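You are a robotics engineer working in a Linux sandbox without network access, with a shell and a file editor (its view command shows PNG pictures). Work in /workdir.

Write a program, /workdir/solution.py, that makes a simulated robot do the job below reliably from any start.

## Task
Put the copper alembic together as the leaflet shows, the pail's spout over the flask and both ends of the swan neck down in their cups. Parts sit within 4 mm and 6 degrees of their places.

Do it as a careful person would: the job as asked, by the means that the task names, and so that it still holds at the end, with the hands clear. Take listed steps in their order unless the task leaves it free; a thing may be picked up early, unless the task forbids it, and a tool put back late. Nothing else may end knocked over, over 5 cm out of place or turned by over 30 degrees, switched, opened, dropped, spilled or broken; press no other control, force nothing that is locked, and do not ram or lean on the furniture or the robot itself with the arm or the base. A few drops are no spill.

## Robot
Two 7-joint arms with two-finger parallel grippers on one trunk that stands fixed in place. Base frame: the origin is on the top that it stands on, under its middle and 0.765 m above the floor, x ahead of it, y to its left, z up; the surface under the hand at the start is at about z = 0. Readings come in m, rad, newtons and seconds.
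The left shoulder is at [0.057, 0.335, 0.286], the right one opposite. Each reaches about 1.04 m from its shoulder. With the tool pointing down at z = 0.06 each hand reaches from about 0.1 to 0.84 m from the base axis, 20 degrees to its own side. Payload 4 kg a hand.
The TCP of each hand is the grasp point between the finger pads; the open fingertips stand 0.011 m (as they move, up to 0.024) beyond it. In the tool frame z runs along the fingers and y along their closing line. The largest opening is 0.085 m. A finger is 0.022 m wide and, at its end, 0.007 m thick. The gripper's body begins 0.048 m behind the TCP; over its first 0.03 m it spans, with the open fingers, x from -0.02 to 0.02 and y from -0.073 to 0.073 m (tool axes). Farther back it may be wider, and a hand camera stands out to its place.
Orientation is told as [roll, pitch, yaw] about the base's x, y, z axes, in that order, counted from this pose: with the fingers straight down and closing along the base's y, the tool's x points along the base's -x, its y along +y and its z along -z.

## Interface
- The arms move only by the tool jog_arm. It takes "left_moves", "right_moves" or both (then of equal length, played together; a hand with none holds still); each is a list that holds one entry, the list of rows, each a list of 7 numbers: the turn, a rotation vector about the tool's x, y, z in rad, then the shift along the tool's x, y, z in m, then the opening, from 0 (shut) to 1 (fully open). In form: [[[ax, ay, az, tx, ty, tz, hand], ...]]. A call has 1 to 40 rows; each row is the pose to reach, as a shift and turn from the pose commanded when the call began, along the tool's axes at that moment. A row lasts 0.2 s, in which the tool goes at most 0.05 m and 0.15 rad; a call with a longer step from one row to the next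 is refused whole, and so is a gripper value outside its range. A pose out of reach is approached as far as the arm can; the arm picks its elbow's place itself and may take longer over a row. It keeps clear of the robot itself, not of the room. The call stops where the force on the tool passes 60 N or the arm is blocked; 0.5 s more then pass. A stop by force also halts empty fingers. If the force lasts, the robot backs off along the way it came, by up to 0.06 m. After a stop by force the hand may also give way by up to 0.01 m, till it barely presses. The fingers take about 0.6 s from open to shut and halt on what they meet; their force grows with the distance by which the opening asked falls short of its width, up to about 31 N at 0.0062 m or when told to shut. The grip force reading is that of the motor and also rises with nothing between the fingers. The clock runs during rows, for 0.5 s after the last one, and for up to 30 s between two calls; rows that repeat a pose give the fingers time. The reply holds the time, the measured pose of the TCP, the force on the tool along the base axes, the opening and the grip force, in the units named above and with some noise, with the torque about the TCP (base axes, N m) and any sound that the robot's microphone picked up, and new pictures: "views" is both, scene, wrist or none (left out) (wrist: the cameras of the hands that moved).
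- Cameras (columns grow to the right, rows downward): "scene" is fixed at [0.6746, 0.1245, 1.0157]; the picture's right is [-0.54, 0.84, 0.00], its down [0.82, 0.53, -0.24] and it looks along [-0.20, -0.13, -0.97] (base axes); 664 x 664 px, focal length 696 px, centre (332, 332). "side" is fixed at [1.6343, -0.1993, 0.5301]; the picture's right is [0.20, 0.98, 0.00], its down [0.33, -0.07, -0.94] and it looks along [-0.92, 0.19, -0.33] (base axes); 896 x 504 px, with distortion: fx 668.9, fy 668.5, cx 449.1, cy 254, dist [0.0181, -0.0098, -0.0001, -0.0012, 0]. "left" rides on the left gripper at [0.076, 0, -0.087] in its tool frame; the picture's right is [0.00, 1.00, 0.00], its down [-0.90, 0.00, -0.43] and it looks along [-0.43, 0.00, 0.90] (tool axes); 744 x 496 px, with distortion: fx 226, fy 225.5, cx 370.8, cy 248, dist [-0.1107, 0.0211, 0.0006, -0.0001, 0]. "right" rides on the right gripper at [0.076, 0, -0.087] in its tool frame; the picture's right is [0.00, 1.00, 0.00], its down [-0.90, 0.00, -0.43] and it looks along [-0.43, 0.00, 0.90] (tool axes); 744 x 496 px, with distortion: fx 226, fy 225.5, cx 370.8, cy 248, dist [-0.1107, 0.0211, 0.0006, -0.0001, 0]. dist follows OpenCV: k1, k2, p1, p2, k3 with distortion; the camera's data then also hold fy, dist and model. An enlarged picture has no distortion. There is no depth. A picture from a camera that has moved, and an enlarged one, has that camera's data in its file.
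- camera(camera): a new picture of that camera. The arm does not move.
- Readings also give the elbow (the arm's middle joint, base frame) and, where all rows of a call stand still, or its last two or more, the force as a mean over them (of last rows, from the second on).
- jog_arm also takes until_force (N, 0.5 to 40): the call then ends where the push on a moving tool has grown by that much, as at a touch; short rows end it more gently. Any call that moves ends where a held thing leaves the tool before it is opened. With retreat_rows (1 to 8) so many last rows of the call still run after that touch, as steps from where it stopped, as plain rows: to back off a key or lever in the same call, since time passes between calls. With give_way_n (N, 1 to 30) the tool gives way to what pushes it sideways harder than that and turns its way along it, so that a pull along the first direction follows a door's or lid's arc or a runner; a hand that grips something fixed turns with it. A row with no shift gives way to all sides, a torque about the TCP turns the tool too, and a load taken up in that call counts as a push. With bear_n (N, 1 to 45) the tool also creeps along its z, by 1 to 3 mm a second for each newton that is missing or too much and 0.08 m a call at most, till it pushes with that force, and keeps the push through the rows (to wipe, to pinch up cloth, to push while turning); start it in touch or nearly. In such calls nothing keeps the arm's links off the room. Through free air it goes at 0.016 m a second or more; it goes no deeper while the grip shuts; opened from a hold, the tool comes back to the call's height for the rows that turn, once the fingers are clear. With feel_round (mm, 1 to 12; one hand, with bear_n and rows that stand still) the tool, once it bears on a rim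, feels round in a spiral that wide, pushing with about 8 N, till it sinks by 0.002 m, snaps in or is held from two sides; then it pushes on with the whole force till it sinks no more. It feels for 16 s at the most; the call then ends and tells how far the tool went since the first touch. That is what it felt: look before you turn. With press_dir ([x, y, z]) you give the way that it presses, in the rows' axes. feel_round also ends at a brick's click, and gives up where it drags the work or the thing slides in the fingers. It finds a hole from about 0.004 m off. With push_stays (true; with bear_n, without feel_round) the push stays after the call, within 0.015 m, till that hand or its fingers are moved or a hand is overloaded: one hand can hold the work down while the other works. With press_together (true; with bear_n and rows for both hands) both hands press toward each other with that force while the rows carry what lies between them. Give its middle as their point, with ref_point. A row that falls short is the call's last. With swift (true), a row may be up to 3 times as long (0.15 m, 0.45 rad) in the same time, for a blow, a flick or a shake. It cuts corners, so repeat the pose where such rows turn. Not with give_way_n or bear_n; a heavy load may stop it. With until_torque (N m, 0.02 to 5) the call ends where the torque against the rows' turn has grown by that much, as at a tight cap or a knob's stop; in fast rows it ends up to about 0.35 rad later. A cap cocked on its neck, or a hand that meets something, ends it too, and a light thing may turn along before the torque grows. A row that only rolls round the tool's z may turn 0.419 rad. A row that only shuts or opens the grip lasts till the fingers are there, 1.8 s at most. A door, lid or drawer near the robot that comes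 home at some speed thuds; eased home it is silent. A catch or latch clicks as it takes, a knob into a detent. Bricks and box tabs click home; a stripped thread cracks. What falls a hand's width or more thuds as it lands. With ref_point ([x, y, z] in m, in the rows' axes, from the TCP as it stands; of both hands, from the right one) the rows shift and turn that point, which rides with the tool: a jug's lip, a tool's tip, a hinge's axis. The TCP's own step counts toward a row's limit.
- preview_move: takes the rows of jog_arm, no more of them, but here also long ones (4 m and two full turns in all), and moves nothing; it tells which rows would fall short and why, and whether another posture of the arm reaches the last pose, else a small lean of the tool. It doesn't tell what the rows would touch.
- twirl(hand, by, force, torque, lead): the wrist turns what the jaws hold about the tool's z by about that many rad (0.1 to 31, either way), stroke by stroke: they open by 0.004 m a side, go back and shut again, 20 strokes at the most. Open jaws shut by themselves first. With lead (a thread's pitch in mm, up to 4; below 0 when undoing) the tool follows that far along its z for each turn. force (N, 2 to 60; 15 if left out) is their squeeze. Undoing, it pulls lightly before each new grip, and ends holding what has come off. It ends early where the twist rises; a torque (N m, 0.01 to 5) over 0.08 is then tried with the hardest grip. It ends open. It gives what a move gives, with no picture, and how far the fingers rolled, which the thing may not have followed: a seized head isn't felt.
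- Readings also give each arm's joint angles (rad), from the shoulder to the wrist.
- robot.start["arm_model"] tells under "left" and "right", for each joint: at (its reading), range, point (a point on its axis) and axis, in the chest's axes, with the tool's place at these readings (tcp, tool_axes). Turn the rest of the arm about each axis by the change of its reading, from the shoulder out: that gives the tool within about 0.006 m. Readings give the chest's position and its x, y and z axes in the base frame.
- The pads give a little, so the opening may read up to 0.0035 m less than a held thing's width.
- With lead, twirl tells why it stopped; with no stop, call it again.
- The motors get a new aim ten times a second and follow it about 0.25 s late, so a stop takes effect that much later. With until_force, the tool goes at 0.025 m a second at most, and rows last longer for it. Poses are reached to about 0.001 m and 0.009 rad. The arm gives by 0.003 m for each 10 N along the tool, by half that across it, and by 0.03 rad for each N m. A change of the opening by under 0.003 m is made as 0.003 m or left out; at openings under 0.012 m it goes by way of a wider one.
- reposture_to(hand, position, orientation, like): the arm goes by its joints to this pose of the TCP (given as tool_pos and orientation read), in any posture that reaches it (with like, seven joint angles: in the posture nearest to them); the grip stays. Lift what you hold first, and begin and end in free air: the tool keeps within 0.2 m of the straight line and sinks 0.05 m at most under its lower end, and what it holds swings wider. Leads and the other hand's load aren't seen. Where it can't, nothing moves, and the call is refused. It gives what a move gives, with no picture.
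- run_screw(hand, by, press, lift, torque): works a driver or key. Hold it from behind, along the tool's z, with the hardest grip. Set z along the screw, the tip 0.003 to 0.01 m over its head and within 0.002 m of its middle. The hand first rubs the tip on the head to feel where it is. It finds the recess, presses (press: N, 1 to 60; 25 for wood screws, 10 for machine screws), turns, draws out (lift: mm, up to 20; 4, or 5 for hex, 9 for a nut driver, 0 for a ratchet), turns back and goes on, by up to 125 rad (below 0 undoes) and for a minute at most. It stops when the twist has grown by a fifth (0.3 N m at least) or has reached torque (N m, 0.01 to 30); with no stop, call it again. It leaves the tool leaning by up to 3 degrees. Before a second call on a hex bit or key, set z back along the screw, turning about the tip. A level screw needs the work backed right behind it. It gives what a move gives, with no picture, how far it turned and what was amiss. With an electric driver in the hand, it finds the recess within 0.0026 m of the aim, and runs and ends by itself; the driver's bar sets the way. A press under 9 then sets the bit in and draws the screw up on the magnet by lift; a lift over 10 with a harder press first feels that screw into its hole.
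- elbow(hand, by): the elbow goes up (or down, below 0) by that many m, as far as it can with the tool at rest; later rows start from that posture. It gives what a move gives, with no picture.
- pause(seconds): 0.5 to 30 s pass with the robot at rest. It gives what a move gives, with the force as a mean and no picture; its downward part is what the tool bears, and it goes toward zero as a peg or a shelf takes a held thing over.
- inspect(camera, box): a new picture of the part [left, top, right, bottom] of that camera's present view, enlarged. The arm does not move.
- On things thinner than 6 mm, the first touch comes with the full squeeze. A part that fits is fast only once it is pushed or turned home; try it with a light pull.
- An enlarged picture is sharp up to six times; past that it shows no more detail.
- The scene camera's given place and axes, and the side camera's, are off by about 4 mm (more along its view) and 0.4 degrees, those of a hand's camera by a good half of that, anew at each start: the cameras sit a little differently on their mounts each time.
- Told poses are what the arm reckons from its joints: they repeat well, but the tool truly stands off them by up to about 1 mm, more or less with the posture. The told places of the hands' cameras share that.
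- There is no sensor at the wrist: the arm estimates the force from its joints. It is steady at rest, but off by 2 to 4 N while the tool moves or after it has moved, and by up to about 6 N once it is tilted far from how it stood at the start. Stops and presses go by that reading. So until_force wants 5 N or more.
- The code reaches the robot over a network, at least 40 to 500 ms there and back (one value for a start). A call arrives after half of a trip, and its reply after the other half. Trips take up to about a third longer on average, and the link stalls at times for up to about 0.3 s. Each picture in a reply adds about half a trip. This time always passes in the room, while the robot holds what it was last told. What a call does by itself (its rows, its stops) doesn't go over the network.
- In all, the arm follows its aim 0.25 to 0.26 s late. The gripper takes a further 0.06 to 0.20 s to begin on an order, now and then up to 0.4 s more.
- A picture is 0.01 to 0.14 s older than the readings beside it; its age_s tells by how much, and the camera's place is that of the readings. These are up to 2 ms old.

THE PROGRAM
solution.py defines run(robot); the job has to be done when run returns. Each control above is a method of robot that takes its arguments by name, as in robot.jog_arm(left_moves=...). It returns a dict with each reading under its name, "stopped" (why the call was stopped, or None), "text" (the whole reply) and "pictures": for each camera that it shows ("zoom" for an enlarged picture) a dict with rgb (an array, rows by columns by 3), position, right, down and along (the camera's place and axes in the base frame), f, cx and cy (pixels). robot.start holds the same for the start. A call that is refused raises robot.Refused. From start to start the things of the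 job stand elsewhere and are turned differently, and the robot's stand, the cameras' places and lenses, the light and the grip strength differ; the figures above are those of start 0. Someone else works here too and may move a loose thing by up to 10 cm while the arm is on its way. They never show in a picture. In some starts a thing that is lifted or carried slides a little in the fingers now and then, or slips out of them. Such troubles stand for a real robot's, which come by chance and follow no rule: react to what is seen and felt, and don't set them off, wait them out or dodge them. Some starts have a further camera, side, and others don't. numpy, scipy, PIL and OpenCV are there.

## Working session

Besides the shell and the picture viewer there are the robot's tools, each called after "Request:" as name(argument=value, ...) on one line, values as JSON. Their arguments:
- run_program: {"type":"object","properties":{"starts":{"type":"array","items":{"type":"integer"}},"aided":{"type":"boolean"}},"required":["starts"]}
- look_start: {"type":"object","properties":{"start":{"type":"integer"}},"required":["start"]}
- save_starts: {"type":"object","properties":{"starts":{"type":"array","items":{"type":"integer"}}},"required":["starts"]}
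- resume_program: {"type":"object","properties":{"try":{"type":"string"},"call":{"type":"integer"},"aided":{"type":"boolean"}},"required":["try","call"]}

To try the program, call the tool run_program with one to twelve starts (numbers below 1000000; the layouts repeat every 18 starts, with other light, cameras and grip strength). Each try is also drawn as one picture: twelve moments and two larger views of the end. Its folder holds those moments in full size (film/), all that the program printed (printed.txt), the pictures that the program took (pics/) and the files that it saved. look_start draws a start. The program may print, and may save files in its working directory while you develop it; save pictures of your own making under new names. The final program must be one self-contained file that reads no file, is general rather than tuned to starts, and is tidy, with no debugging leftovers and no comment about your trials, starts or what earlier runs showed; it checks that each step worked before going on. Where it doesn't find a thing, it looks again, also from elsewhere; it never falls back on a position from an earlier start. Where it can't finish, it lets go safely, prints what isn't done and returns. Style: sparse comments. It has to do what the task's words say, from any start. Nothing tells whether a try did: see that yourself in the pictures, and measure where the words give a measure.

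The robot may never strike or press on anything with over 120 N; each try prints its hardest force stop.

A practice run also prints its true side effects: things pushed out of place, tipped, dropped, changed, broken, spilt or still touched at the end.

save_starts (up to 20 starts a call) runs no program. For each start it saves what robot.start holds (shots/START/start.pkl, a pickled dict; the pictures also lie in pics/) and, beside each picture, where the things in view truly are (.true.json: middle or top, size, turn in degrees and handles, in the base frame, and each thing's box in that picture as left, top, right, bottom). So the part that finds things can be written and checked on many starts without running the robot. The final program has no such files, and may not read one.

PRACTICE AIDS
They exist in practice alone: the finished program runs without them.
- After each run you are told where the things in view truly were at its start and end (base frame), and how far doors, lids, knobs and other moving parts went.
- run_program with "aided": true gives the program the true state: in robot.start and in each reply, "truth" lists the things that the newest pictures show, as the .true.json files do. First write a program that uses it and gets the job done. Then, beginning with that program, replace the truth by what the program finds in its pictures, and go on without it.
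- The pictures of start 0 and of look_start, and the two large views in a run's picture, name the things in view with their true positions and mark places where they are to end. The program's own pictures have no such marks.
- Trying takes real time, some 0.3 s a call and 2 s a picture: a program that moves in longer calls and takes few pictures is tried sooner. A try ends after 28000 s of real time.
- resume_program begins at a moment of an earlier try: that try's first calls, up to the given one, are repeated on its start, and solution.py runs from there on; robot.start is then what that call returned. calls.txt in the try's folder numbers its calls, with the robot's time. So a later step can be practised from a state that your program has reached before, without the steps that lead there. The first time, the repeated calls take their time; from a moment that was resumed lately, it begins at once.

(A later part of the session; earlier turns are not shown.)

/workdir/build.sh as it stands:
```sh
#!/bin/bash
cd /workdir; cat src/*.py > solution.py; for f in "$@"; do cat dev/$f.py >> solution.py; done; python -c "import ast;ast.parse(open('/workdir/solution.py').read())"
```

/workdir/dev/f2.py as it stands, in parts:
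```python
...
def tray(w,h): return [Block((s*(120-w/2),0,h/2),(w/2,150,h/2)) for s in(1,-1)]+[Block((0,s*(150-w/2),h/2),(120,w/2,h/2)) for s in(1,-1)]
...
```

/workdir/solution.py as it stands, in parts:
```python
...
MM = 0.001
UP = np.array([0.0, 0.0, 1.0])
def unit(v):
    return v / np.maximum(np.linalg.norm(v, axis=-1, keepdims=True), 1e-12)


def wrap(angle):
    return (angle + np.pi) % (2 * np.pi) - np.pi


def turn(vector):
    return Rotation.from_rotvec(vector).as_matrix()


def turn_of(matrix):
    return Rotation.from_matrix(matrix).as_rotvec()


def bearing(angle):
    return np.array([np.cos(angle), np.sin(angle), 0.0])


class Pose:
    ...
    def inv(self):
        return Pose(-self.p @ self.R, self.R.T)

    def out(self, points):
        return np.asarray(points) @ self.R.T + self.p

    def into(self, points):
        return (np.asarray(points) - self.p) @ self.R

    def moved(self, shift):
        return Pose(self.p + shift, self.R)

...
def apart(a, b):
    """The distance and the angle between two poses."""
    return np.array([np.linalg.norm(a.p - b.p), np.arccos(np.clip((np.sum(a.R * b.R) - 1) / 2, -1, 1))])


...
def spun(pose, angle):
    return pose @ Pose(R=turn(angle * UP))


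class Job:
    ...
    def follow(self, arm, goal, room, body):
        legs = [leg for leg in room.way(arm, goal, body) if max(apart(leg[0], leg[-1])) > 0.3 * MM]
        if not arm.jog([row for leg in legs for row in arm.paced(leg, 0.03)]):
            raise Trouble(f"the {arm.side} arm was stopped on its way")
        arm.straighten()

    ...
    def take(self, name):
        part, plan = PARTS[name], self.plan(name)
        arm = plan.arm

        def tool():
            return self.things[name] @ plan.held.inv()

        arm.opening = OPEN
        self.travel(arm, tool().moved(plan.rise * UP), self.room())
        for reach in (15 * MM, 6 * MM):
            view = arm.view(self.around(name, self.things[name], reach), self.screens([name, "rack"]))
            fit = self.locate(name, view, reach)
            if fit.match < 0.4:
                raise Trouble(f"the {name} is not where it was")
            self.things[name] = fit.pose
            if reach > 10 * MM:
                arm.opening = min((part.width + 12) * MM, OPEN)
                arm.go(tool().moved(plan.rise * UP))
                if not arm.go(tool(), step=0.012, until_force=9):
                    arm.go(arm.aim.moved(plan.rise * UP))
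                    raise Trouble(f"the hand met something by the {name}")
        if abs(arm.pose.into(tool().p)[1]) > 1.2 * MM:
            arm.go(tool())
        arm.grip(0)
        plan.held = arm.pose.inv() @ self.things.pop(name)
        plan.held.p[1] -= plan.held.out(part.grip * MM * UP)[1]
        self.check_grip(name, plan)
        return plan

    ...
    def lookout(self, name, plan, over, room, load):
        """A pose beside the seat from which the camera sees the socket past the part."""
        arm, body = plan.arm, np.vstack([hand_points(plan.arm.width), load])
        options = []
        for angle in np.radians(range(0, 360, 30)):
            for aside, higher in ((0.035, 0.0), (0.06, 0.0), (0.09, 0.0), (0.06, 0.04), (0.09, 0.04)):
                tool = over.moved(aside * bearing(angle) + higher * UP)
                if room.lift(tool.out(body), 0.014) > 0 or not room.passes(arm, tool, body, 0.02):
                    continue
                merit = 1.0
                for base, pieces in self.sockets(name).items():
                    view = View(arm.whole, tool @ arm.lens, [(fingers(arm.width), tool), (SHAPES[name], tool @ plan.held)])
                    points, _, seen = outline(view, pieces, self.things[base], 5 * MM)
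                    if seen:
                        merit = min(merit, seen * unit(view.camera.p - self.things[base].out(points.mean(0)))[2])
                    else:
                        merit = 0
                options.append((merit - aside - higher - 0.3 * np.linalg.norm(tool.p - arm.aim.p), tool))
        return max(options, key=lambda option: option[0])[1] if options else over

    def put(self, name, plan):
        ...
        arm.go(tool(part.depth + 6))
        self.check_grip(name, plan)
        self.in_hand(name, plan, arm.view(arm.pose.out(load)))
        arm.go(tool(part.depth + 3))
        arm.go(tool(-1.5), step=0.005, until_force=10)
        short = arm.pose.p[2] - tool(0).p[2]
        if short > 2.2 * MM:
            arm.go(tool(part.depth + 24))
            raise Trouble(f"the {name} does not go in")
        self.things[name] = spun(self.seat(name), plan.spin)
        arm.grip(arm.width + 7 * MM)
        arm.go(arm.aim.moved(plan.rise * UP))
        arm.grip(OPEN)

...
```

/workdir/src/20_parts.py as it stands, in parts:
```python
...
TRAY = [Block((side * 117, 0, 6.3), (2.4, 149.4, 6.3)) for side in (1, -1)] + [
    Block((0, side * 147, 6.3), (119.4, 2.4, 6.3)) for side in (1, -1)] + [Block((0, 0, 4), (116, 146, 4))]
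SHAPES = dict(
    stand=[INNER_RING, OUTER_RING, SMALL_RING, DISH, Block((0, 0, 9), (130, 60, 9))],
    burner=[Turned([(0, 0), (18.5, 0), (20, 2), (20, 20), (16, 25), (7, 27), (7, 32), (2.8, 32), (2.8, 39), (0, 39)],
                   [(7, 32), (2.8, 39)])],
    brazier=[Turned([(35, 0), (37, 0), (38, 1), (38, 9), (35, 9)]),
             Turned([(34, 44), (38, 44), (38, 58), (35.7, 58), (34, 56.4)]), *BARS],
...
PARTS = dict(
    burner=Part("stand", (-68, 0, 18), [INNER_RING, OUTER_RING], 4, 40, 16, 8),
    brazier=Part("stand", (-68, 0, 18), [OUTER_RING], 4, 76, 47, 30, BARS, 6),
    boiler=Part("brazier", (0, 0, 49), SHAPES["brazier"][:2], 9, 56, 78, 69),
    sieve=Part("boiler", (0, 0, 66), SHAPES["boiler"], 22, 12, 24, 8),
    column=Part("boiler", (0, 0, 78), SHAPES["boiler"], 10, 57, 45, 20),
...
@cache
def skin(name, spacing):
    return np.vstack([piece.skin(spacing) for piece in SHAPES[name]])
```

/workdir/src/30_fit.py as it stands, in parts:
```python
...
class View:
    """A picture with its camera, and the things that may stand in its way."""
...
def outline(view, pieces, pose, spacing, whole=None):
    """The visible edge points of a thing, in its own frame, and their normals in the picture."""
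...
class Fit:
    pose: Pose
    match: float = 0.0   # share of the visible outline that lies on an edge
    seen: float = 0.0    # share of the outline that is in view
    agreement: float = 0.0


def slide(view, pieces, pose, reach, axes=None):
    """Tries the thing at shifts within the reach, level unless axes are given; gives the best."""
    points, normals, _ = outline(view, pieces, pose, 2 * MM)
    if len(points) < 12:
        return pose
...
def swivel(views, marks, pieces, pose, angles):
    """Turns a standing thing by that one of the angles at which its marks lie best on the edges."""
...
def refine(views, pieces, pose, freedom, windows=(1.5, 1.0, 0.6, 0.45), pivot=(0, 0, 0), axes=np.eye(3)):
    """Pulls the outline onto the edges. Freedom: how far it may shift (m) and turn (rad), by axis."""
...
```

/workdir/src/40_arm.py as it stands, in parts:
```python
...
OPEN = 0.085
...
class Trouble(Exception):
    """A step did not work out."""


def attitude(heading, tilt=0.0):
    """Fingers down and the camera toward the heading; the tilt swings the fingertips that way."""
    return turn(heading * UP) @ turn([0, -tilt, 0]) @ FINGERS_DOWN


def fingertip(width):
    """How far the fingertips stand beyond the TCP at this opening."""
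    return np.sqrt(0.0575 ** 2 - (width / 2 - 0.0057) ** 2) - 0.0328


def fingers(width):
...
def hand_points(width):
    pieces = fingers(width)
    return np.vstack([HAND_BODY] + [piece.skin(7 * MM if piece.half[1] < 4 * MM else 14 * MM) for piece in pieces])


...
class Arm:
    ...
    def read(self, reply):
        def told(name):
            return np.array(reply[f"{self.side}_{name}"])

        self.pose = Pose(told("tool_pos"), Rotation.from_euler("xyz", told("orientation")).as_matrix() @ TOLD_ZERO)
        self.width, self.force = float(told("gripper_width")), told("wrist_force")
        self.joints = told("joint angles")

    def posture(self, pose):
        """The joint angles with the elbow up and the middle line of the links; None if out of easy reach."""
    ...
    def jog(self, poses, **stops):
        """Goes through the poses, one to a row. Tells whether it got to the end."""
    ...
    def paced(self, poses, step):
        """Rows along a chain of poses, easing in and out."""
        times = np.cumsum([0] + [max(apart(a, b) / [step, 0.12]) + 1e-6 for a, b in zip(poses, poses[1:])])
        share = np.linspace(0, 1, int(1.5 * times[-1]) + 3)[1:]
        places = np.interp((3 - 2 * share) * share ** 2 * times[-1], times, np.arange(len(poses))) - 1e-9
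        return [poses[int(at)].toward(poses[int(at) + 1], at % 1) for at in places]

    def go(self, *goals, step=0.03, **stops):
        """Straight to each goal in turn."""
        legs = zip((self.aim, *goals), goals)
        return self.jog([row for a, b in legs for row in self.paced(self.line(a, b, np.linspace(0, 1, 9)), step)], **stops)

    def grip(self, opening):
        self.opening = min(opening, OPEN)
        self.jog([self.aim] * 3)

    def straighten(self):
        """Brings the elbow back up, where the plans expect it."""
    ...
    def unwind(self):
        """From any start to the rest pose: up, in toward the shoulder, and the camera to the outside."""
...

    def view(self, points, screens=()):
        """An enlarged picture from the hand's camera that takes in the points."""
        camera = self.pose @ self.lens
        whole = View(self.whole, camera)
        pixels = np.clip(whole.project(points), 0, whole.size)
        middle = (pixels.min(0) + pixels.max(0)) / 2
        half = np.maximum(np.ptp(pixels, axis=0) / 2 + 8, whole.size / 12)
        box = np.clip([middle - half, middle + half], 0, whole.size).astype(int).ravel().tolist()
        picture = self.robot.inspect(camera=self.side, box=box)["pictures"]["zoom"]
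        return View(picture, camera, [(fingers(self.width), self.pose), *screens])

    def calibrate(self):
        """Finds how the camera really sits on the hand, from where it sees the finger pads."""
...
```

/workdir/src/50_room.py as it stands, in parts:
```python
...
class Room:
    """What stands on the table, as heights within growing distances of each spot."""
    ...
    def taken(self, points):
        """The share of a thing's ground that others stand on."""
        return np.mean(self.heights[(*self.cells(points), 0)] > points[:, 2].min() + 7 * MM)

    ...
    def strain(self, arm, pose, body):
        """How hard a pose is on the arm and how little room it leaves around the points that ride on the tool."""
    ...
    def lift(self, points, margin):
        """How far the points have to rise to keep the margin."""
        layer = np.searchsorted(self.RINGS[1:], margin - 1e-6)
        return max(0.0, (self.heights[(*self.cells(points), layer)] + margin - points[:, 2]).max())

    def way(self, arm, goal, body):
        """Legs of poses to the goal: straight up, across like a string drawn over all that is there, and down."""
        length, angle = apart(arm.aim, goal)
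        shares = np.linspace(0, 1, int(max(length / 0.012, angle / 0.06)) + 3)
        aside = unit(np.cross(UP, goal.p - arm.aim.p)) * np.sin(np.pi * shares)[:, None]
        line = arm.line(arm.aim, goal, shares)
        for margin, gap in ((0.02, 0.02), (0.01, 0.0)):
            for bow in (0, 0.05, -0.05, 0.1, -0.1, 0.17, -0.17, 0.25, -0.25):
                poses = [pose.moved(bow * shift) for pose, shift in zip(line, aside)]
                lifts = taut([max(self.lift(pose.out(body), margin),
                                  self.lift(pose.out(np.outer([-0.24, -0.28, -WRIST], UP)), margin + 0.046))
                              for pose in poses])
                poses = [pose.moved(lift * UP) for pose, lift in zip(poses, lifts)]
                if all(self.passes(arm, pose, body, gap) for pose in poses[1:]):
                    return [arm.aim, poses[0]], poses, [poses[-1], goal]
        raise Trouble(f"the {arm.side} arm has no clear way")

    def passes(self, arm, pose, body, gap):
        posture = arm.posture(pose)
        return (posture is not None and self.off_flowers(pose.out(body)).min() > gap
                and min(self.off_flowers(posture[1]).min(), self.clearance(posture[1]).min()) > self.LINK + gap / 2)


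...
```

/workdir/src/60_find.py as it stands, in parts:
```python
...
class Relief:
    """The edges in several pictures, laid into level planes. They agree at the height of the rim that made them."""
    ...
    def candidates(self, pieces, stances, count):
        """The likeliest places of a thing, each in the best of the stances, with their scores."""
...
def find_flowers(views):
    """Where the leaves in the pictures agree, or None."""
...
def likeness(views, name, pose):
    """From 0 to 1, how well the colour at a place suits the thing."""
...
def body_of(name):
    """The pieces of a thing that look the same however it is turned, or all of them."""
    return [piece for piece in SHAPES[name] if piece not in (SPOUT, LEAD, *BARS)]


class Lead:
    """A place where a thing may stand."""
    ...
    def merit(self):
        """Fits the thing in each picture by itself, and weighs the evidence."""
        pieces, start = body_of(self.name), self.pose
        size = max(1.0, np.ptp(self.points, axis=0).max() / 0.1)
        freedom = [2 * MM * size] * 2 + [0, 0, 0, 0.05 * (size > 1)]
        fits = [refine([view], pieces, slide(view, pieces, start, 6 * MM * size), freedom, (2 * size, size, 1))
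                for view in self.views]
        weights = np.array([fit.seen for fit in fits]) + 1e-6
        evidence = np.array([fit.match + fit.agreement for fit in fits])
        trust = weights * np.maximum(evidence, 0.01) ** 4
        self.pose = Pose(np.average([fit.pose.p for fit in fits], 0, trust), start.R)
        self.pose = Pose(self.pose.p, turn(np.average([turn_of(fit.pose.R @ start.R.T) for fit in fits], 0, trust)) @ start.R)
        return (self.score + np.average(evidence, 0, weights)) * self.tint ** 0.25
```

```bash
cd /workdir && cp -r src dev/src_old && python - <<'EOF'
import re
def sub(path,a,b,count=1):
    s=open(path).read(); assert a in s,(path,a); open(path,'w').write(s.replace(a,b,count))
sub('src/30_fit.py','''    agreement: float = 0.0

''','''    agreement: float = 0.0

    @property
    def evidence(self):
        return self.match + self.agreement

''')
sub('src/60_find.py','''        evidence = np.array([fit.match + fit.agreement for fit in fits])
        trust = weights * np.maximum(evidence, 0.01) ** 4
        self.pose = Pose(np.average([fit.pose.p for fit in fits], 0, trust), start.R)
        self.pose = Pose(self.pose.p, turn(np.average([turn_of(fit.pose.R @ start.R.T) for fit in fits], 0, trust)) @ start.R)
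''','''        evidence = np.array([fit.evidence for fit in fits])
        mean = np.average([np.r_[fit.pose.p, turn_of(fit.pose.R @ start.R.T)] for fit in fits], 0,
                          weights * np.maximum(evidence, 0.01) ** 4)
        self.pose = Pose(mean[:3], turn(mean[3:]) @ start.R)
''')
sub('src/40_arm.py','''    def view(self, points, screens=()):''','''    def overview(self):
        picture = self.robot.camera(camera=self.side)["pictures"][self.side]
        return View(picture, self.pose @ self.lens, [(fingers(self.width), self.pose)])

    def view(self, points, screens=()):''')
sub('src/20_parts.py','''@cache
def skin(name, spacing):
    return np.vstack([piece.skin(spacing) for piece in SHAPES[name]])
''','''@cache
def skin(name, spacing):
    return np.vstack([piece.skin(spacing) for piece in SHAPES[name]])


def height_of(name):
    return skin(name, 8 * MM)[:, 2].max()
''')
EOF
cat > src/70_table.py <<'EOF'


# ---------------------------------------------------------------- what is on the table, and how to handle it

FURNITURE = "stand", "tray", "second_tray", "leaflet"
TILTS = np.radians([0, 10, 20, 30, 40, 50, -10, -20, -30])
HEADINGS = np.radians(range(0, 360, 15))


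@dataclass
class Plan:
    name: str
    arm: Arm
    held: Pose     # the part in the tool's frame
    spin: float    # how the part is turned at its new place
    cost: float

    @property
    def load(self):
        return self.held.out(skin(self.name, 6 * MM))

    def tool(self, pose, above=0.0):
        """Where the TCP is with the part at that pose, or so high over it."""
        return (pose @ self.held.inv()).moved(above * UP)


def grasp(part, pose, R):
    """Where the TCP goes for the pads to take the standing part at its grip."""
    tips = max(part.grip - 7, part.floor + 8.5 * np.hypot(*R[:2, 2])) * MM
    return Pose(pose.out((tips - 6 * MM * R[2, 2]) * UP) - R[:, 2] * (fingertip(part.width * MM) - 6 * MM), R)


def rise_of(name):
    """How high over its grip the hand is clear of the part."""
    return max(height_of(name) - (PARTS[name].grip - 40) * MM, 0.06)


class Table:
    """The poses of the things by name, and which parts are seated."""

    def __init__(self, things=(), flowers=None):
        self.things, self.flowers, self.seated = dict(things), flowers, []

    def room(self, *without):
        return Room({name: pose for name, pose in self.things.items() if name not in without}, self.flowers)

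    def screens(self, *without):
        return [(SHAPES[name], pose) for name, pose in self.things.items() if name not in without]

    def trays(self):
        return [pose for name, pose in self.things.items() if SHAPES[name] is TRAY]

    def floor(self, point):
        return 8 * MM * any(np.all(np.abs(tray.into(point)[:2]) < [0.12, 0.15]) for tray in self.trays())

    def distance(self, name, other):
        return np.linalg.norm((self.things[name].p - self.things[other].p)[:2])

    def on_stand(self, name):
        return name in self.things and self.things[name].p[2] > 15 * MM

    def covered(self, name):
        later = list(PARTS)[list(PARTS).index(name) + 1:]
        return any(self.on_stand(other) and self.distance(name, other) < 0.02 for other in later)

    def seat(self, name):
        """Where the part belongs, given where the things under it were last seen."""
        part = PARTS[name]
        seat = Pose(self.things[part.base].p).spun(self.things["stand"].yaw) @ Pose(np.array(part.seat) * MM)
        if name == "neck":
            first, second = self.things["helmet"].p, self.things["coil"].p
            seat = Pose([*(first + second)[:2] / 2, seat.p[2]]).spun(np.arctan2(*(second - first)[1::-1]))
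        return seat

    def leads(self, name, relief):
        if name in FURNITURE or name == "neck":
            stances = [Pose(12 * MM * UP * (name == "neck")).spun(angle) for angle in np.radians(range(0, 360, 2))]
        else:
            stances = [Pose(), Pose(8 * MM * UP)]
        leads = []
        for score, pose in relief.candidates(body_of(name), stances, 50):
            if len(stances) == 2:
                pose.p[2] = self.floor(pose.p)
            leads.append(Lead(name, pose, score, relief.views))
        return sorted((lead for lead in leads if lead.views), key=lambda lead: -lead.score * lead.tint ** 0.5)

    def search(self, names, relief, bar):
        """Places the things one by one, the surest first, as long as their merit passes the bar."""
        leads = {name: self.leads(name, relief) for name in names}
        while leads:
            room = self.room()
            for view in relief.views:
                view.screens[1:] = self.screens()
            free = ([lead for lead in row if room.taken(lead.points) < 0.15][:3] for row in leads.values())
            best = max(sum(free, []), key=lambda lead: lead.merit, default=None)
            if best is None or best.merit < bar:
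                return
            self.things[best.name] = best.pose
            del leads[best.name]

    def plan(self, arms, name, place, ways):
        """The arm and the grip that leave most room, both where the part stands and where it goes, or None."""
        part, pose, room = PARTS[name], self.things[name], self.room(name)
        upright = Pose(pose.p).spun(pose.yaw)
        taking, leaving = (hand_points(min(part.width * MM + play, OPEN)) for play in (12 * MM, 7 * MM))

        def cost(arm, tool, body, rise):
            return room.strain(arm, tool, body) if arm.posture(tool.moved(rise * UP)) else np.inf

        picks = []
        for arm in arms:
            for heading in (pose.yaw + np.array([0, np.pi]) if name == "neck" else HEADINGS):
                for tilt in TILTS:
                    tool = grasp(part, upright, attitude(heading, tilt))
                    picks.append((cost(arm, tool, taking, rise_of(name) + 0.01) + tilt ** 2 - 0.3 * min(tilt, 0)
                                  - 0.5 * arm.sign * pose.p[1], arm, tool.inv() @ upright))
        best, least = None, np.inf
        for first, arm, held in sorted(picks, key=lambda pick: pick[0]):
            for spin in np.linspace(0, 2 * np.pi, ways, False) if first < least else ():
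                total = first + 0.05 * abs(wrap(place.yaw + spin - pose.yaw))
                if total < least:
                    total += cost(arm, place.spun(spin) @ held.inv(), leaving, part.depth * MM + 0.06)
                if total < least:
                    best, least = Plan(name, arm, held, spin, total), total
        return best

    def free_spots(self, name):
        """Level places in and between the trays where the part can stand, the roomiest first."""
        room, points = self.room(name), skin(name, 8 * MM)
        corners = np.vstack([tray.out([(x, y, 0) for x in (-0.08, 0.08) for y in (-0.11, 0.11)]) for tray in self.trays()])
        hull = cv2.convexHull(np.float32(corners[:, :2]))
        others = np.array([pose.p for other, pose in self.things.items() if other in PARTS and other != name])
        spots = []
        for x in np.arange(corners[:, 0].min(), corners[:, 0].max(), 0.02):
            for y in np.arange(corners[:, 1].min(), corners[:, 1].max(), 0.02):
                spot = np.array([x, y, self.floor([x, y, 0])])
                if cv2.pointPolygonTest(hull, (x, y), False) > 0 and room.lift(points + spot, 0.02) < 0.021:
                    spots.append(spot)
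        spots.sort(key=lambda spot: -np.linalg.norm((others - spot)[:, :2], axis=1).min())
        return [Pose(spot) for k, spot in enumerate(spots) if all(np.linalg.norm(spot - s) > 0.03 for s in spots[:k])]

    def detour(self, arms, name):
        """A move of a neighbour, or of the part itself, after which the part can be brought to its seat."""
        loose = [other for other in PARTS if other in self.things and other not in (*self.seated, name, "neck")]
        for other in sorted(loose, key=lambda other: self.distance(name, other))[:3] + [name] * (name != "neck"):
            for spot in self.free_spots(other)[:6]:
                plan = self.plan(arms, other, spot, 12)
                after = plan and Table({**self.things, other: spot.spun(plan.spin)}, self.flowers)
                if plan and after.plan(arms, name, self.seat(name), PARTS[name].ways):
                    return plan, spot.spun(plan.spin)
        raise Trouble(f"there is no room to handle the {name}")
EOF
cat > src/80_job.py <<'EOF'


# ---------------------------------------------------------------- the job

LEVEL = np.array([3 * MM, 3 * MM, 0, 0, 0, 0])
TURNING = LEVEL + [0, 0, 0, 0, 0, 0.05]
SWEEP = np.array([(0.34, 0.31, 0), (0.44, 0.16, 0), (0.56, 0.06, 0), (0.68, -0.02, 0), (0.77, -0.14, 0)])
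PRESENT = 0.65   # the evidence that it takes to believe a close look
TRIES = 5


def around(name, pose, margin):
    points = pose.out(skin(name, 8 * MM))
    return (points[:, None] + margin * np.vstack([np.eye(3)[:2], -np.eye(3)[:2]])).reshape(-1, 3)


class Job:
    def __init__(self, robot):
        self.robot = robot
        self.arms = [Arm(robot, side) for side in ("left", "right")]
        self.table = Table()
        self.carried = self.home = None
        self.looks = 0

    # ---- moving

    def travel(self, arm, goal, load=np.zeros((0, 3))):
        """Goes there over all that is known, once the other arm is out of the way."""
        room = self.table.room()
        for other in self.arms:
            if other is not arm and max(apart(other.aim, other.rest)) > 0.03:
                other.follow(room.way(other, other.rest, hand_points(other.width)), 0.03)
        body = np.vstack([hand_points(max(arm.width, arm.opening)), load])
        arm.follow(room.way(arm, goal, body), 0.022 if len(load) else 0.03)

    def look(self, spot, height, swing=0.0, back=0.0):
        """Brings a hand's camera about that high over the spot and that far short of it; gives the arm."""
        room, body = self.table.room(), hand_points(OPEN)
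        options = [(abs(short - back) + 0.04 * abs(veer) + higher + 0.03 * (apart(arm.aim, arm.rest)[0] < 0.03),
                    arm, short, swing + veer, height + higher)
                   for arm in self.arms for short in np.arange(0, 0.5, 0.04) for veer in (0, 0.5, -0.5, 1, -1)
                   for higher in (0, 0.04, 0.08, 0.14)]
        for _, arm, short, veer, high in sorted(options, key=lambda option: option[0]):
            heading = np.arctan2(*(spot - arm.shoulder)[1::-1]) + veer
            R = attitude(heading, 0.18 + np.arctan2(short, high))
            tool = Pose(spot - short * bearing(heading) + high * UP - R @ arm.lens.p, R)
            if room.passes(arm, tool, body, 0.05) and room.lift(tool.out(body), 0.028) == 0:
                try:
                    self.travel(arm, tool)
                    return arm
                except NoWay:
                    pass
        raise Trouble("no hand can get a view")

    # ---- finding

    def survey(self):
        """Finds all that is not on the stand; for what it misses it looks again from elsewhere."""
        table, wides, zooms = self.table, [], []
        wanted = [name for name in PARTS if not table.on_stand(name)]
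        if len(wanted) == len(PARTS):
            wanted += FURNITURE
            left, right = self.arms
            for arm, tool in ((right, Pose((0.34, -0.25, 0.42), attitude(0, 0.55))),
                              (left, Pose((0.42, 0.04, 0.42), attitude(-1.0, 0.85)))):
                self.travel(arm, tool)
                wides.append(arm.overview())
            table.flowers = find_flowers(wides)
        for bar in (1.0, 0.85, 0.75):
            swing, aside = ((0, 0), (0.6, 0.07), (-0.6, -0.07))[self.looks % 3]
            self.looks += 1
            for spot in SWEEP[::1 if self.looks % 2 else -1] + aside * bearing(0.8):
                arm = self.look(spot, 0.42, swing)
                if set(wanted) & set(FURNITURE):
                    wides.append(arm.overview())
                zooms.append(arm.view(spot + 0.23 * np.array([bearing(angle) for angle in HEADINGS])))
            for name in wanted:
                table.things.pop(name, None)
            for group, views, cell in ((FURNITURE, wides, 5 * MM), (PARTS, zooms, 2 * MM)):
                table.search([name for name in wanted if name in group], Relief(views, (0.1, -0.45), (1.02, 0.6), cell), bar)
            wanted = [name for name in wanted if name not in table.things]
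            if not wanted:
                break
        if "neck" in table.things:
            table.things.setdefault("rack", table.things["neck"])
        if "stand" in wanted:
            raise Trouble("the stand is not to be seen")
        if wides:
            self.examine("stand", 0.2)

    def examine(self, name, height=0.16):
        """Looks straight down on a thing, to tell how it is turned."""
        table, pose = self.table, self.table.things[name]
        arm = self.look(pose.p + height_of(name) * UP, height)
        view = arm.view(around(name, pose, 0.04), table.screens(name))
        fit = refine([view], body_of(name), slide(view, body_of(name), pose, 10 * MM), TURNING if name == "stand" else LEVEL)
        if name in PARTS:
            part = PARTS[name]
            pose = swivel([view], part.mark, SHAPES[name], fit.pose, np.radians(np.arange(0, 360 / part.ways, 3)))
            fit = refine([view], SHAPES[name], pose, TURNING)
        self.believe(name, fit, 12 * MM)

    def believe(self, name, fit, leeway):
        if fit.evidence < PRESENT or np.linalg.norm(fit.pose.p - self.table.things[name].p) > leeway:
            raise Trouble(f"the {name} is not where it was")
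        self.table.things[name] = fit.pose

    def locate(self, name, arm, reach):
        """Measures a part that stands before the hand."""
        pose, pieces = self.table.things[name], SHAPES[name] + (SHAPES["rack"] if name == "neck" else [])
        view = arm.view(around(name, pose, reach), self.table.screens(name, "rack"))
        fit = refine([view], pieces, slide(view, pieces, pose, reach), TURNING if PARTS[name].mark else LEVEL)
        self.believe(name, fit, 7 * MM)

    def in_hand(self, plan, view=None):
        """Checks that the part is still in the fingers and measures how it sits there now."""
        name, arm = plan.name, plan.arm
        self.check_grip(plan)
        view = view or arm.view(around(name, arm.pose @ plan.held, 8 * MM), self.table.screens())
        pivot, pose = PARTS[name].grip * MM * UP, arm.pose @ plan.held

        def fit_from(pose):
            return refine([view], SHAPES[name], pose, [2 * MM, 0.3 * MM, 1.5 * MM, 0.005, 0.03, 0.005],
                          pivot=pivot, axes=arm.pose.R)

        fit = fit_from(pose)
        swung = (pose @ Pose(pivot, turn(angle * arm.pose.R[:, 1] @ pose.R)) @ Pose(-pivot)
                 for angle in np.radians(range(-12, 13, 3)))
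        slid = max((fit_from(slide(view, SHAPES[name], start, 10 * MM, arm.pose.R.T[[0, 2]])) for start in swung),
                   key=lambda fit: fit.evidence)
        if slid.evidence > fit.evidence + 0.08:
            fit = slid
        if fit.evidence < 0.5:
            raise Trouble(f"the {name} has shifted in the hand")
        plan.held = arm.pose.inv() @ fit.pose
        return fit

    def check_grip(self, plan):
        if abs(plan.arm.width - PARTS[plan.name].width * MM) > 5 * MM:
            raise Trouble(f"the {plan.name} is not in the hand")

    def sits(self, name, arm):
        """Whether a part is on its seat; None if it does not show there at all."""
        table, pieces = self.table, SHAPES[name]
        view = arm.view(around(name, table.things[name], 10 * MM), table.screens(name))
        fit = refine([view], pieces, slide(view, pieces, table.things[name], 8 * MM), [3 * MM] * 3 + [0.03] * 3)
        if fit.evidence * likeness([view], name, fit.pose) ** 0.25 < PRESENT:
            return None
        miss = fit.pose.p - table.seat(name).p
        right = np.linalg.norm(miss[:2]) < 3.8 * MM and abs(miss[2]) < 2.5 * MM and fit.pose.lean < 0.06
        table.things[name] = table.seat(name).spun(fit.pose.yaw - table.seat(name).yaw) if right else fit.pose
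        return bool(right)

    def audit(self):
        """Looks from several sides at what lies topmost on the stand, and strikes off what is not on its seat."""
        table = self.table
        for name in reversed(PARTS):
            if table.on_stand(name) and not table.covered(name):
                verdicts = []
                for swing in (0, 0.9, -0.9):
                    if True not in verdicts:
                        arm = self.look(table.things[name].p + height_of(name) * UP, 0.16, swing, 0.08)
                        verdicts.append(self.sits(name, arm))
                table.seated = [other for other in table.seated if other != name]
                if True in verdicts and (name != "pail" or self.spout_over_flask()):
                    table.seated.append(name)
                elif set(verdicts) == {None}:
                    del table.things[name]

    def spout_over_flask(self):
        self.examine("pail")
        things = self.table.things
        return abs(wrap(things["pail"].yaw - np.arctan2(*(things["flask"].p - things["pail"].p)[1::-1]))) < 0.07

    # ---- handling

    def take(self, plan):
        name, arm, things = plan.name, plan.arm, self.table.things
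        arm.opening = OPEN
        self.travel(arm, plan.tool(things[name], rise_of(name)))
        self.locate(name, arm, 15 * MM)
        arm.opening = min((PARTS[name].width + 12) * MM, OPEN)
        arm.go(plan.tool(things[name], rise_of(name)))
        if not arm.go(plan.tool(things[name]), step=0.012, until_force=9):
            raise Trouble(f"the hand met something by the {name}")
        self.locate(name, arm, 6 * MM)
        if abs(arm.pose.into(plan.tool(things[name]).p)[1]) > 1.2 * MM:
            arm.go(plan.tool(things[name]))
        arm.grip(0)
        self.check_grip(plan)
        self.carried, self.home = plan, things.pop(name)
        plan.held = arm.pose.inv() @ self.home
        plan.held.p[1] -= plan.held.out(PARTS[name].grip * MM * UP)[1]

    def sockets(self, name):
        bases = {PARTS[name].base: PARTS[name].socket}
        return {**bases, "helmet": SHAPES["helmet"]} if name == "neck" else bases

    def lookout(self, plan):
        """A pose beside the seat from which the camera sees the socket past the part."""
        name, arm, table = plan.name, plan.arm, self.table
        room, body = table.room(), np.vstack([hand_points(arm.width), plan.load])
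        over = plan.tool(table.seat(name).spun(plan.spin), (PARTS[name].depth + 24) * MM)

        def merit(tool):
            view = View(arm.whole, tool @ arm.lens, [(fingers(arm.width), tool), (SHAPES[name], tool @ plan.held)])
            sights = []
            for base, pieces in self.sockets(name).items():
                points, _, seen = outline(view, pieces, table.things[base], 5 * MM)
                sights.append(seen and seen * unit(view.camera.p - table.things[base].out(points.mean(0)))[2])
            return min(sights) - np.linalg.norm(tool.p - over.p) - 0.3 * np.linalg.norm(tool.p - arm.aim.p)

        tools = [over.moved(aside * bearing(angle) + higher * UP) for angle in HEADINGS[::2]
                 for aside, higher in ((0.035, 0.0), (0.06, 0.0), (0.09, 0.0), (0.06, 0.04), (0.09, 0.04))]
        return max((tool for tool in tools if room.lift(tool.out(body), 0.014) == 0 and room.passes(arm, tool, body, 0.02)),
                   key=merit, default=over)

    def measure_sockets(self, plan):
        name, arm, things = plan.name, plan.arm, self.table.things
        self.travel(arm, self.lookout(plan), plan.load)
        sockets = self.sockets(name)
        points = [things[base].out(piece.skin(8 * MM)) for base in sockets for piece in sockets[base]]
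        view = arm.view(np.vstack(points + [around(name, arm.pose @ plan.held, 8 * MM)]))
        self.in_hand(plan, view)
        view.screens.append((SHAPES[name], arm.pose @ plan.held))
        for base, pieces in sockets.items():
            self.believe(base, refine([view], pieces, slide(view, pieces, things[base], 7 * MM), LEVEL), 8 * MM)

    def lower(self, plan, place, depth):
        """Lets the part down into a place that deep; tells whether it got to the bottom."""
        arm = plan.arm
        self.travel(arm, plan.tool(place, depth + 24 * MM), plan.load)
        arm.go(plan.tool(place, depth + 8 * MM))
        self.in_hand(plan)
        arm.go(plan.tool(place, depth + 3 * MM))
        arm.go(plan.tool(place, -1.5 * MM), step=0.005, until_force=10)
        self.check_grip(plan)
        if arm.pose.p[2] > plan.tool(place, 2.2 * MM).p[2]:
            self.in_hand(plan)
        return arm.pose.p[2] < plan.tool(place, 2.2 * MM).p[2]

    def release(self, plan, place):
        self.table.things[plan.name], self.carried = place, None
        plan.arm.withdraw(rise_of(plan.name))

    def put(self, plan):
        name, table = plan.name, self.table
        for _ in range(2):
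            self.measure_sockets(plan)
            place = table.seat(name).spun(plan.spin)
            if self.lower(plan, place, PARTS[name].depth * MM):
                self.release(plan, place)
                if not self.sits(name, plan.arm) or (name == "pail" and not self.spout_over_flask()):
                    raise Trouble(f"the {name} does not sit right")
                table.seated.append(name)
                return
            plan.arm.go(plan.tool(place, (PARTS[name].depth + 24) * MM))
        raise Trouble(f"the {name} does not go in")

    def mount(self, name):
        """Takes a part to its seat, after making room for that if need be."""
        part, table = PARTS[name], self.table
        if name not in table.things:
            raise Trouble(f"the {name} is not to be seen")
        if part.mark and name != "neck":
            self.examine(name)
        plan = table.plan(self.arms, name, table.seat(name), part.ways)
        if plan is None:
            plan, spot = table.detour(self.arms, name)
            if plan.name == "pail":
                self.examine("pail")
                plan, spot = table.detour(self.arms, name)
            self.take(plan)
            if not self.lower(plan, spot, 0):
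                raise Trouble(f"something is in the way of the {plan.name}")
            self.release(plan, spot)
        else:
            self.take(plan)
            self.put(plan)

    def free_hands(self):
        """Sets down what is still held where it came from, and draws the hands back."""
        plan, table = self.carried, self.table
        if plan and plan.arm.width > 4 * MM:
            hanging = np.vstack([plan.load, plan.load - 0.02 * plan.arm.pose.R[2]])
            self.travel(plan.arm, plan.tool(self.home, 0.05), hanging)
            plan.arm.go(plan.tool(self.home, -1.5 * MM), step=0.005, until_force=8)
            self.release(plan, self.home)
        elif plan:
            self.carried = None
            if PARTS[plan.name].base in table.things:
                seat = table.seat(plan.name).spun(plan.spin)
                if np.linalg.norm((plan.tool(seat).p - plan.arm.pose.p)[:2]) < 0.02:
                    table.things[plan.name] = seat
        for arm in self.arms:
            if arm.opening < OPEN:
                arm.withdraw(0.06)

    def assemble(self):
        """Works through the parts; after any trouble it frees its hands and takes stock again."""
        table, setbacks = self.table, []
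        for arm in self.arms:
            arm.unwind()
            arm.calibrate()
        while len(table.seated) < len(PARTS) and setbacks.count(len(table.seated)) < TRIES and len(setbacks) < 3 * TRIES:
            try:
                self.free_hands()
                self.audit()
                self.survey()
                while len(table.seated) < len(PARTS):
                    self.mount(next(name for name in PARTS if name not in table.seated))
                self.audit()
            except (Trouble, self.robot.Refused) as trouble:
                print(f"Setback: {trouble}.")
                setbacks.append(len(table.seated))

    def finish(self):
        try:
            self.free_hands()
            for arm in self.arms:
                self.travel(arm, arm.rest)
        except (Trouble, self.robot.Refused) as trouble:
            print(f"The arms stay where they are: {trouble}.")
        missing = [name for name in PARTS if name not in self.table.seated]
        print("Not in place: " + ", ".join(missing) + "." if missing else "The alembic is put together.")


def run(robot):
    job = Job(robot)
    job.assemble()
    job.finish()
EOF
python - <<'EOF'
def sub(path,a,b,count=1):
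    s=open(path).read(); assert a in s,(path,a); open(path,'w').write(s.replace(a,b,count))
sub('/workdir/src/40_arm.py','''    """A step did not work out."""
''','''    """A step did not work out."""


class NoWay(Trouble):
    """An arm cannot get there, and has not moved."""
''')
sub('/workdir/src/40_arm.py','''    def grip(self, opening):
        self.opening = min(opening, OPEN)
        self.jog([self.aim] * 3)
''','''    def follow(self, legs, step):
        legs = [leg for leg in legs if max(apart(leg[0], leg[-1])) > 0.3 * MM]
        if not self.jog([row for leg in legs for row in self.paced(leg, step)]):
            raise Trouble(f"the {self.side} arm was stopped on its way")
        self.straighten()

    def grip(self, opening):
        self.opening = min(opening, OPEN)
        self.jog([self.aim] * 3)

    def withdraw(self, rise):
        """Eases the fingers off what they hold, rises and opens."""
        if self.opening == 0:
            self.grip(self.width + 7 * MM)
        self.go(self.aim.moved(rise * UP))
        self.grip(OPEN)
''')
sub('/workdir/src/50_room.py','raise Trouble(f"the {arm.side} arm has no clear way")','raise NoWay(f"the {arm.side} arm has no clear way")')
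EOF
./build.sh && wc -l solution.py
```

```text
1370 solution.py
```

```bash
cd /workdir && wc -l src/*.py solution.py && grep -n "def " src/70_table.py src/80_job.py | cut -c1-120 && grep -n "NoWay\|def follow\|def withdraw\|def overview" src/40_arm.py src/50_room.py
```

```text
    77 src/00_head.py
   143 src/10_shapes.py
   104 src/20_parts.py
   155 src/30_fit.py
   203 src/40_arm.py
    89 src/50_room.py
   117 src/60_find.py
   151 src/70_table.py
   331 src/80_job.py
  1370 solution.py
  2740 total
src/70_table.py:19:    def load(self):
src/70_table.py:22:    def tool(self, pose, above=0.0):
src/70_table.py:27:def grasp(part, pose, R):
src/70_table.py:33:def rise_of(name):
src/70_table.py:41:    def __init__(self, things=(), flowers=None):
src/70_table.py:44:    def room(self, *without):
src/70_table.py:47:    def screens(self, *without):
src/70_table.py:50:    def trays(self):
src/70_table.py:53:    def floor(self, point):
src/70_table.py:56:    def distance(self, name, other):
src/70_table.py:59:    def on_stand(self, name):
src/70_table.py:62:    def covered(self, name):
src/70_table.py:66:    def seat(self, name):
src/70_table.py:75:    def leads(self, name, relief):
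src/70_table.py:87:    def search(self, names, relief, bar):
src/70_table.py:101:    def plan(self, arms, name, place, ways):
src/70_table.py:107:        def cost(arm, tool, body, rise):
src/70_table.py:127:    def free_spots(self, name):
src/70_table.py:142:    def detour(self, arms, name):
src/80_job.py:12:def around(name, pose, margin):
src/80_job.py:18:    def __init__(self, robot):
src/80_job.py:27:    def travel(self, arm, goal, load=np.zeros((0, 3))):
src/80_job.py:36:    def look(self, spot, height, swing=0.0, back=0.0):
src/80_job.py:57:    def survey(self):
src/80_job.py:91:    def examine(self, name, height=0.16):
src/80_job.py:103:    def believe(self, name, fit, leeway):
src/80_job.py:108:    def locate(self, name, arm, reach):
src/80_job.py:115:    def in_hand(self, plan, view=None):
src/80_job.py:122:        def fit_from(pose):
src/80_job.py:138:    def check_grip(self, plan):
src/80_job.py:142:    def sits(self, name, arm):
src/80_job.py:154:    def audit(self):
src/80_job.py:170:    def spout_over_flask(self):
src/80_job.py:177:    def take(self, plan):
src/80_job.py:195:    def sockets(self, name):
src/80_job.py:199:    def lookout(self, plan):
src/80_job.py:205:        def merit(tool):
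src/80_job.py:218:    def measure_sockets(self, plan):
src/80_job.py:229:    def lower(self, plan, place, depth):
src/80_job.py:242:    def release(self, plan, place):
src/80_job.py:246:    def put(self, plan):
src/80_job.py:260:    def mount(self, name):
src/80_job.py:281:    def free_hands(self):
src/80_job.py:299:    def assemble(self):
src/80_job.py:317:    def finish(self):
src/80_job.py:328:def run(robot):
src/40_arm.py:13:class NoWay(Trouble):
src/40_arm.py:136:    def follow(self, legs, step):
src/40_arm.py:146:    def withdraw(self, rise):
src/40_arm.py:177:    def overview(self):
src/50_room.py:73:        raise NoWay(f"the {arm.side} arm has no clear way")
```

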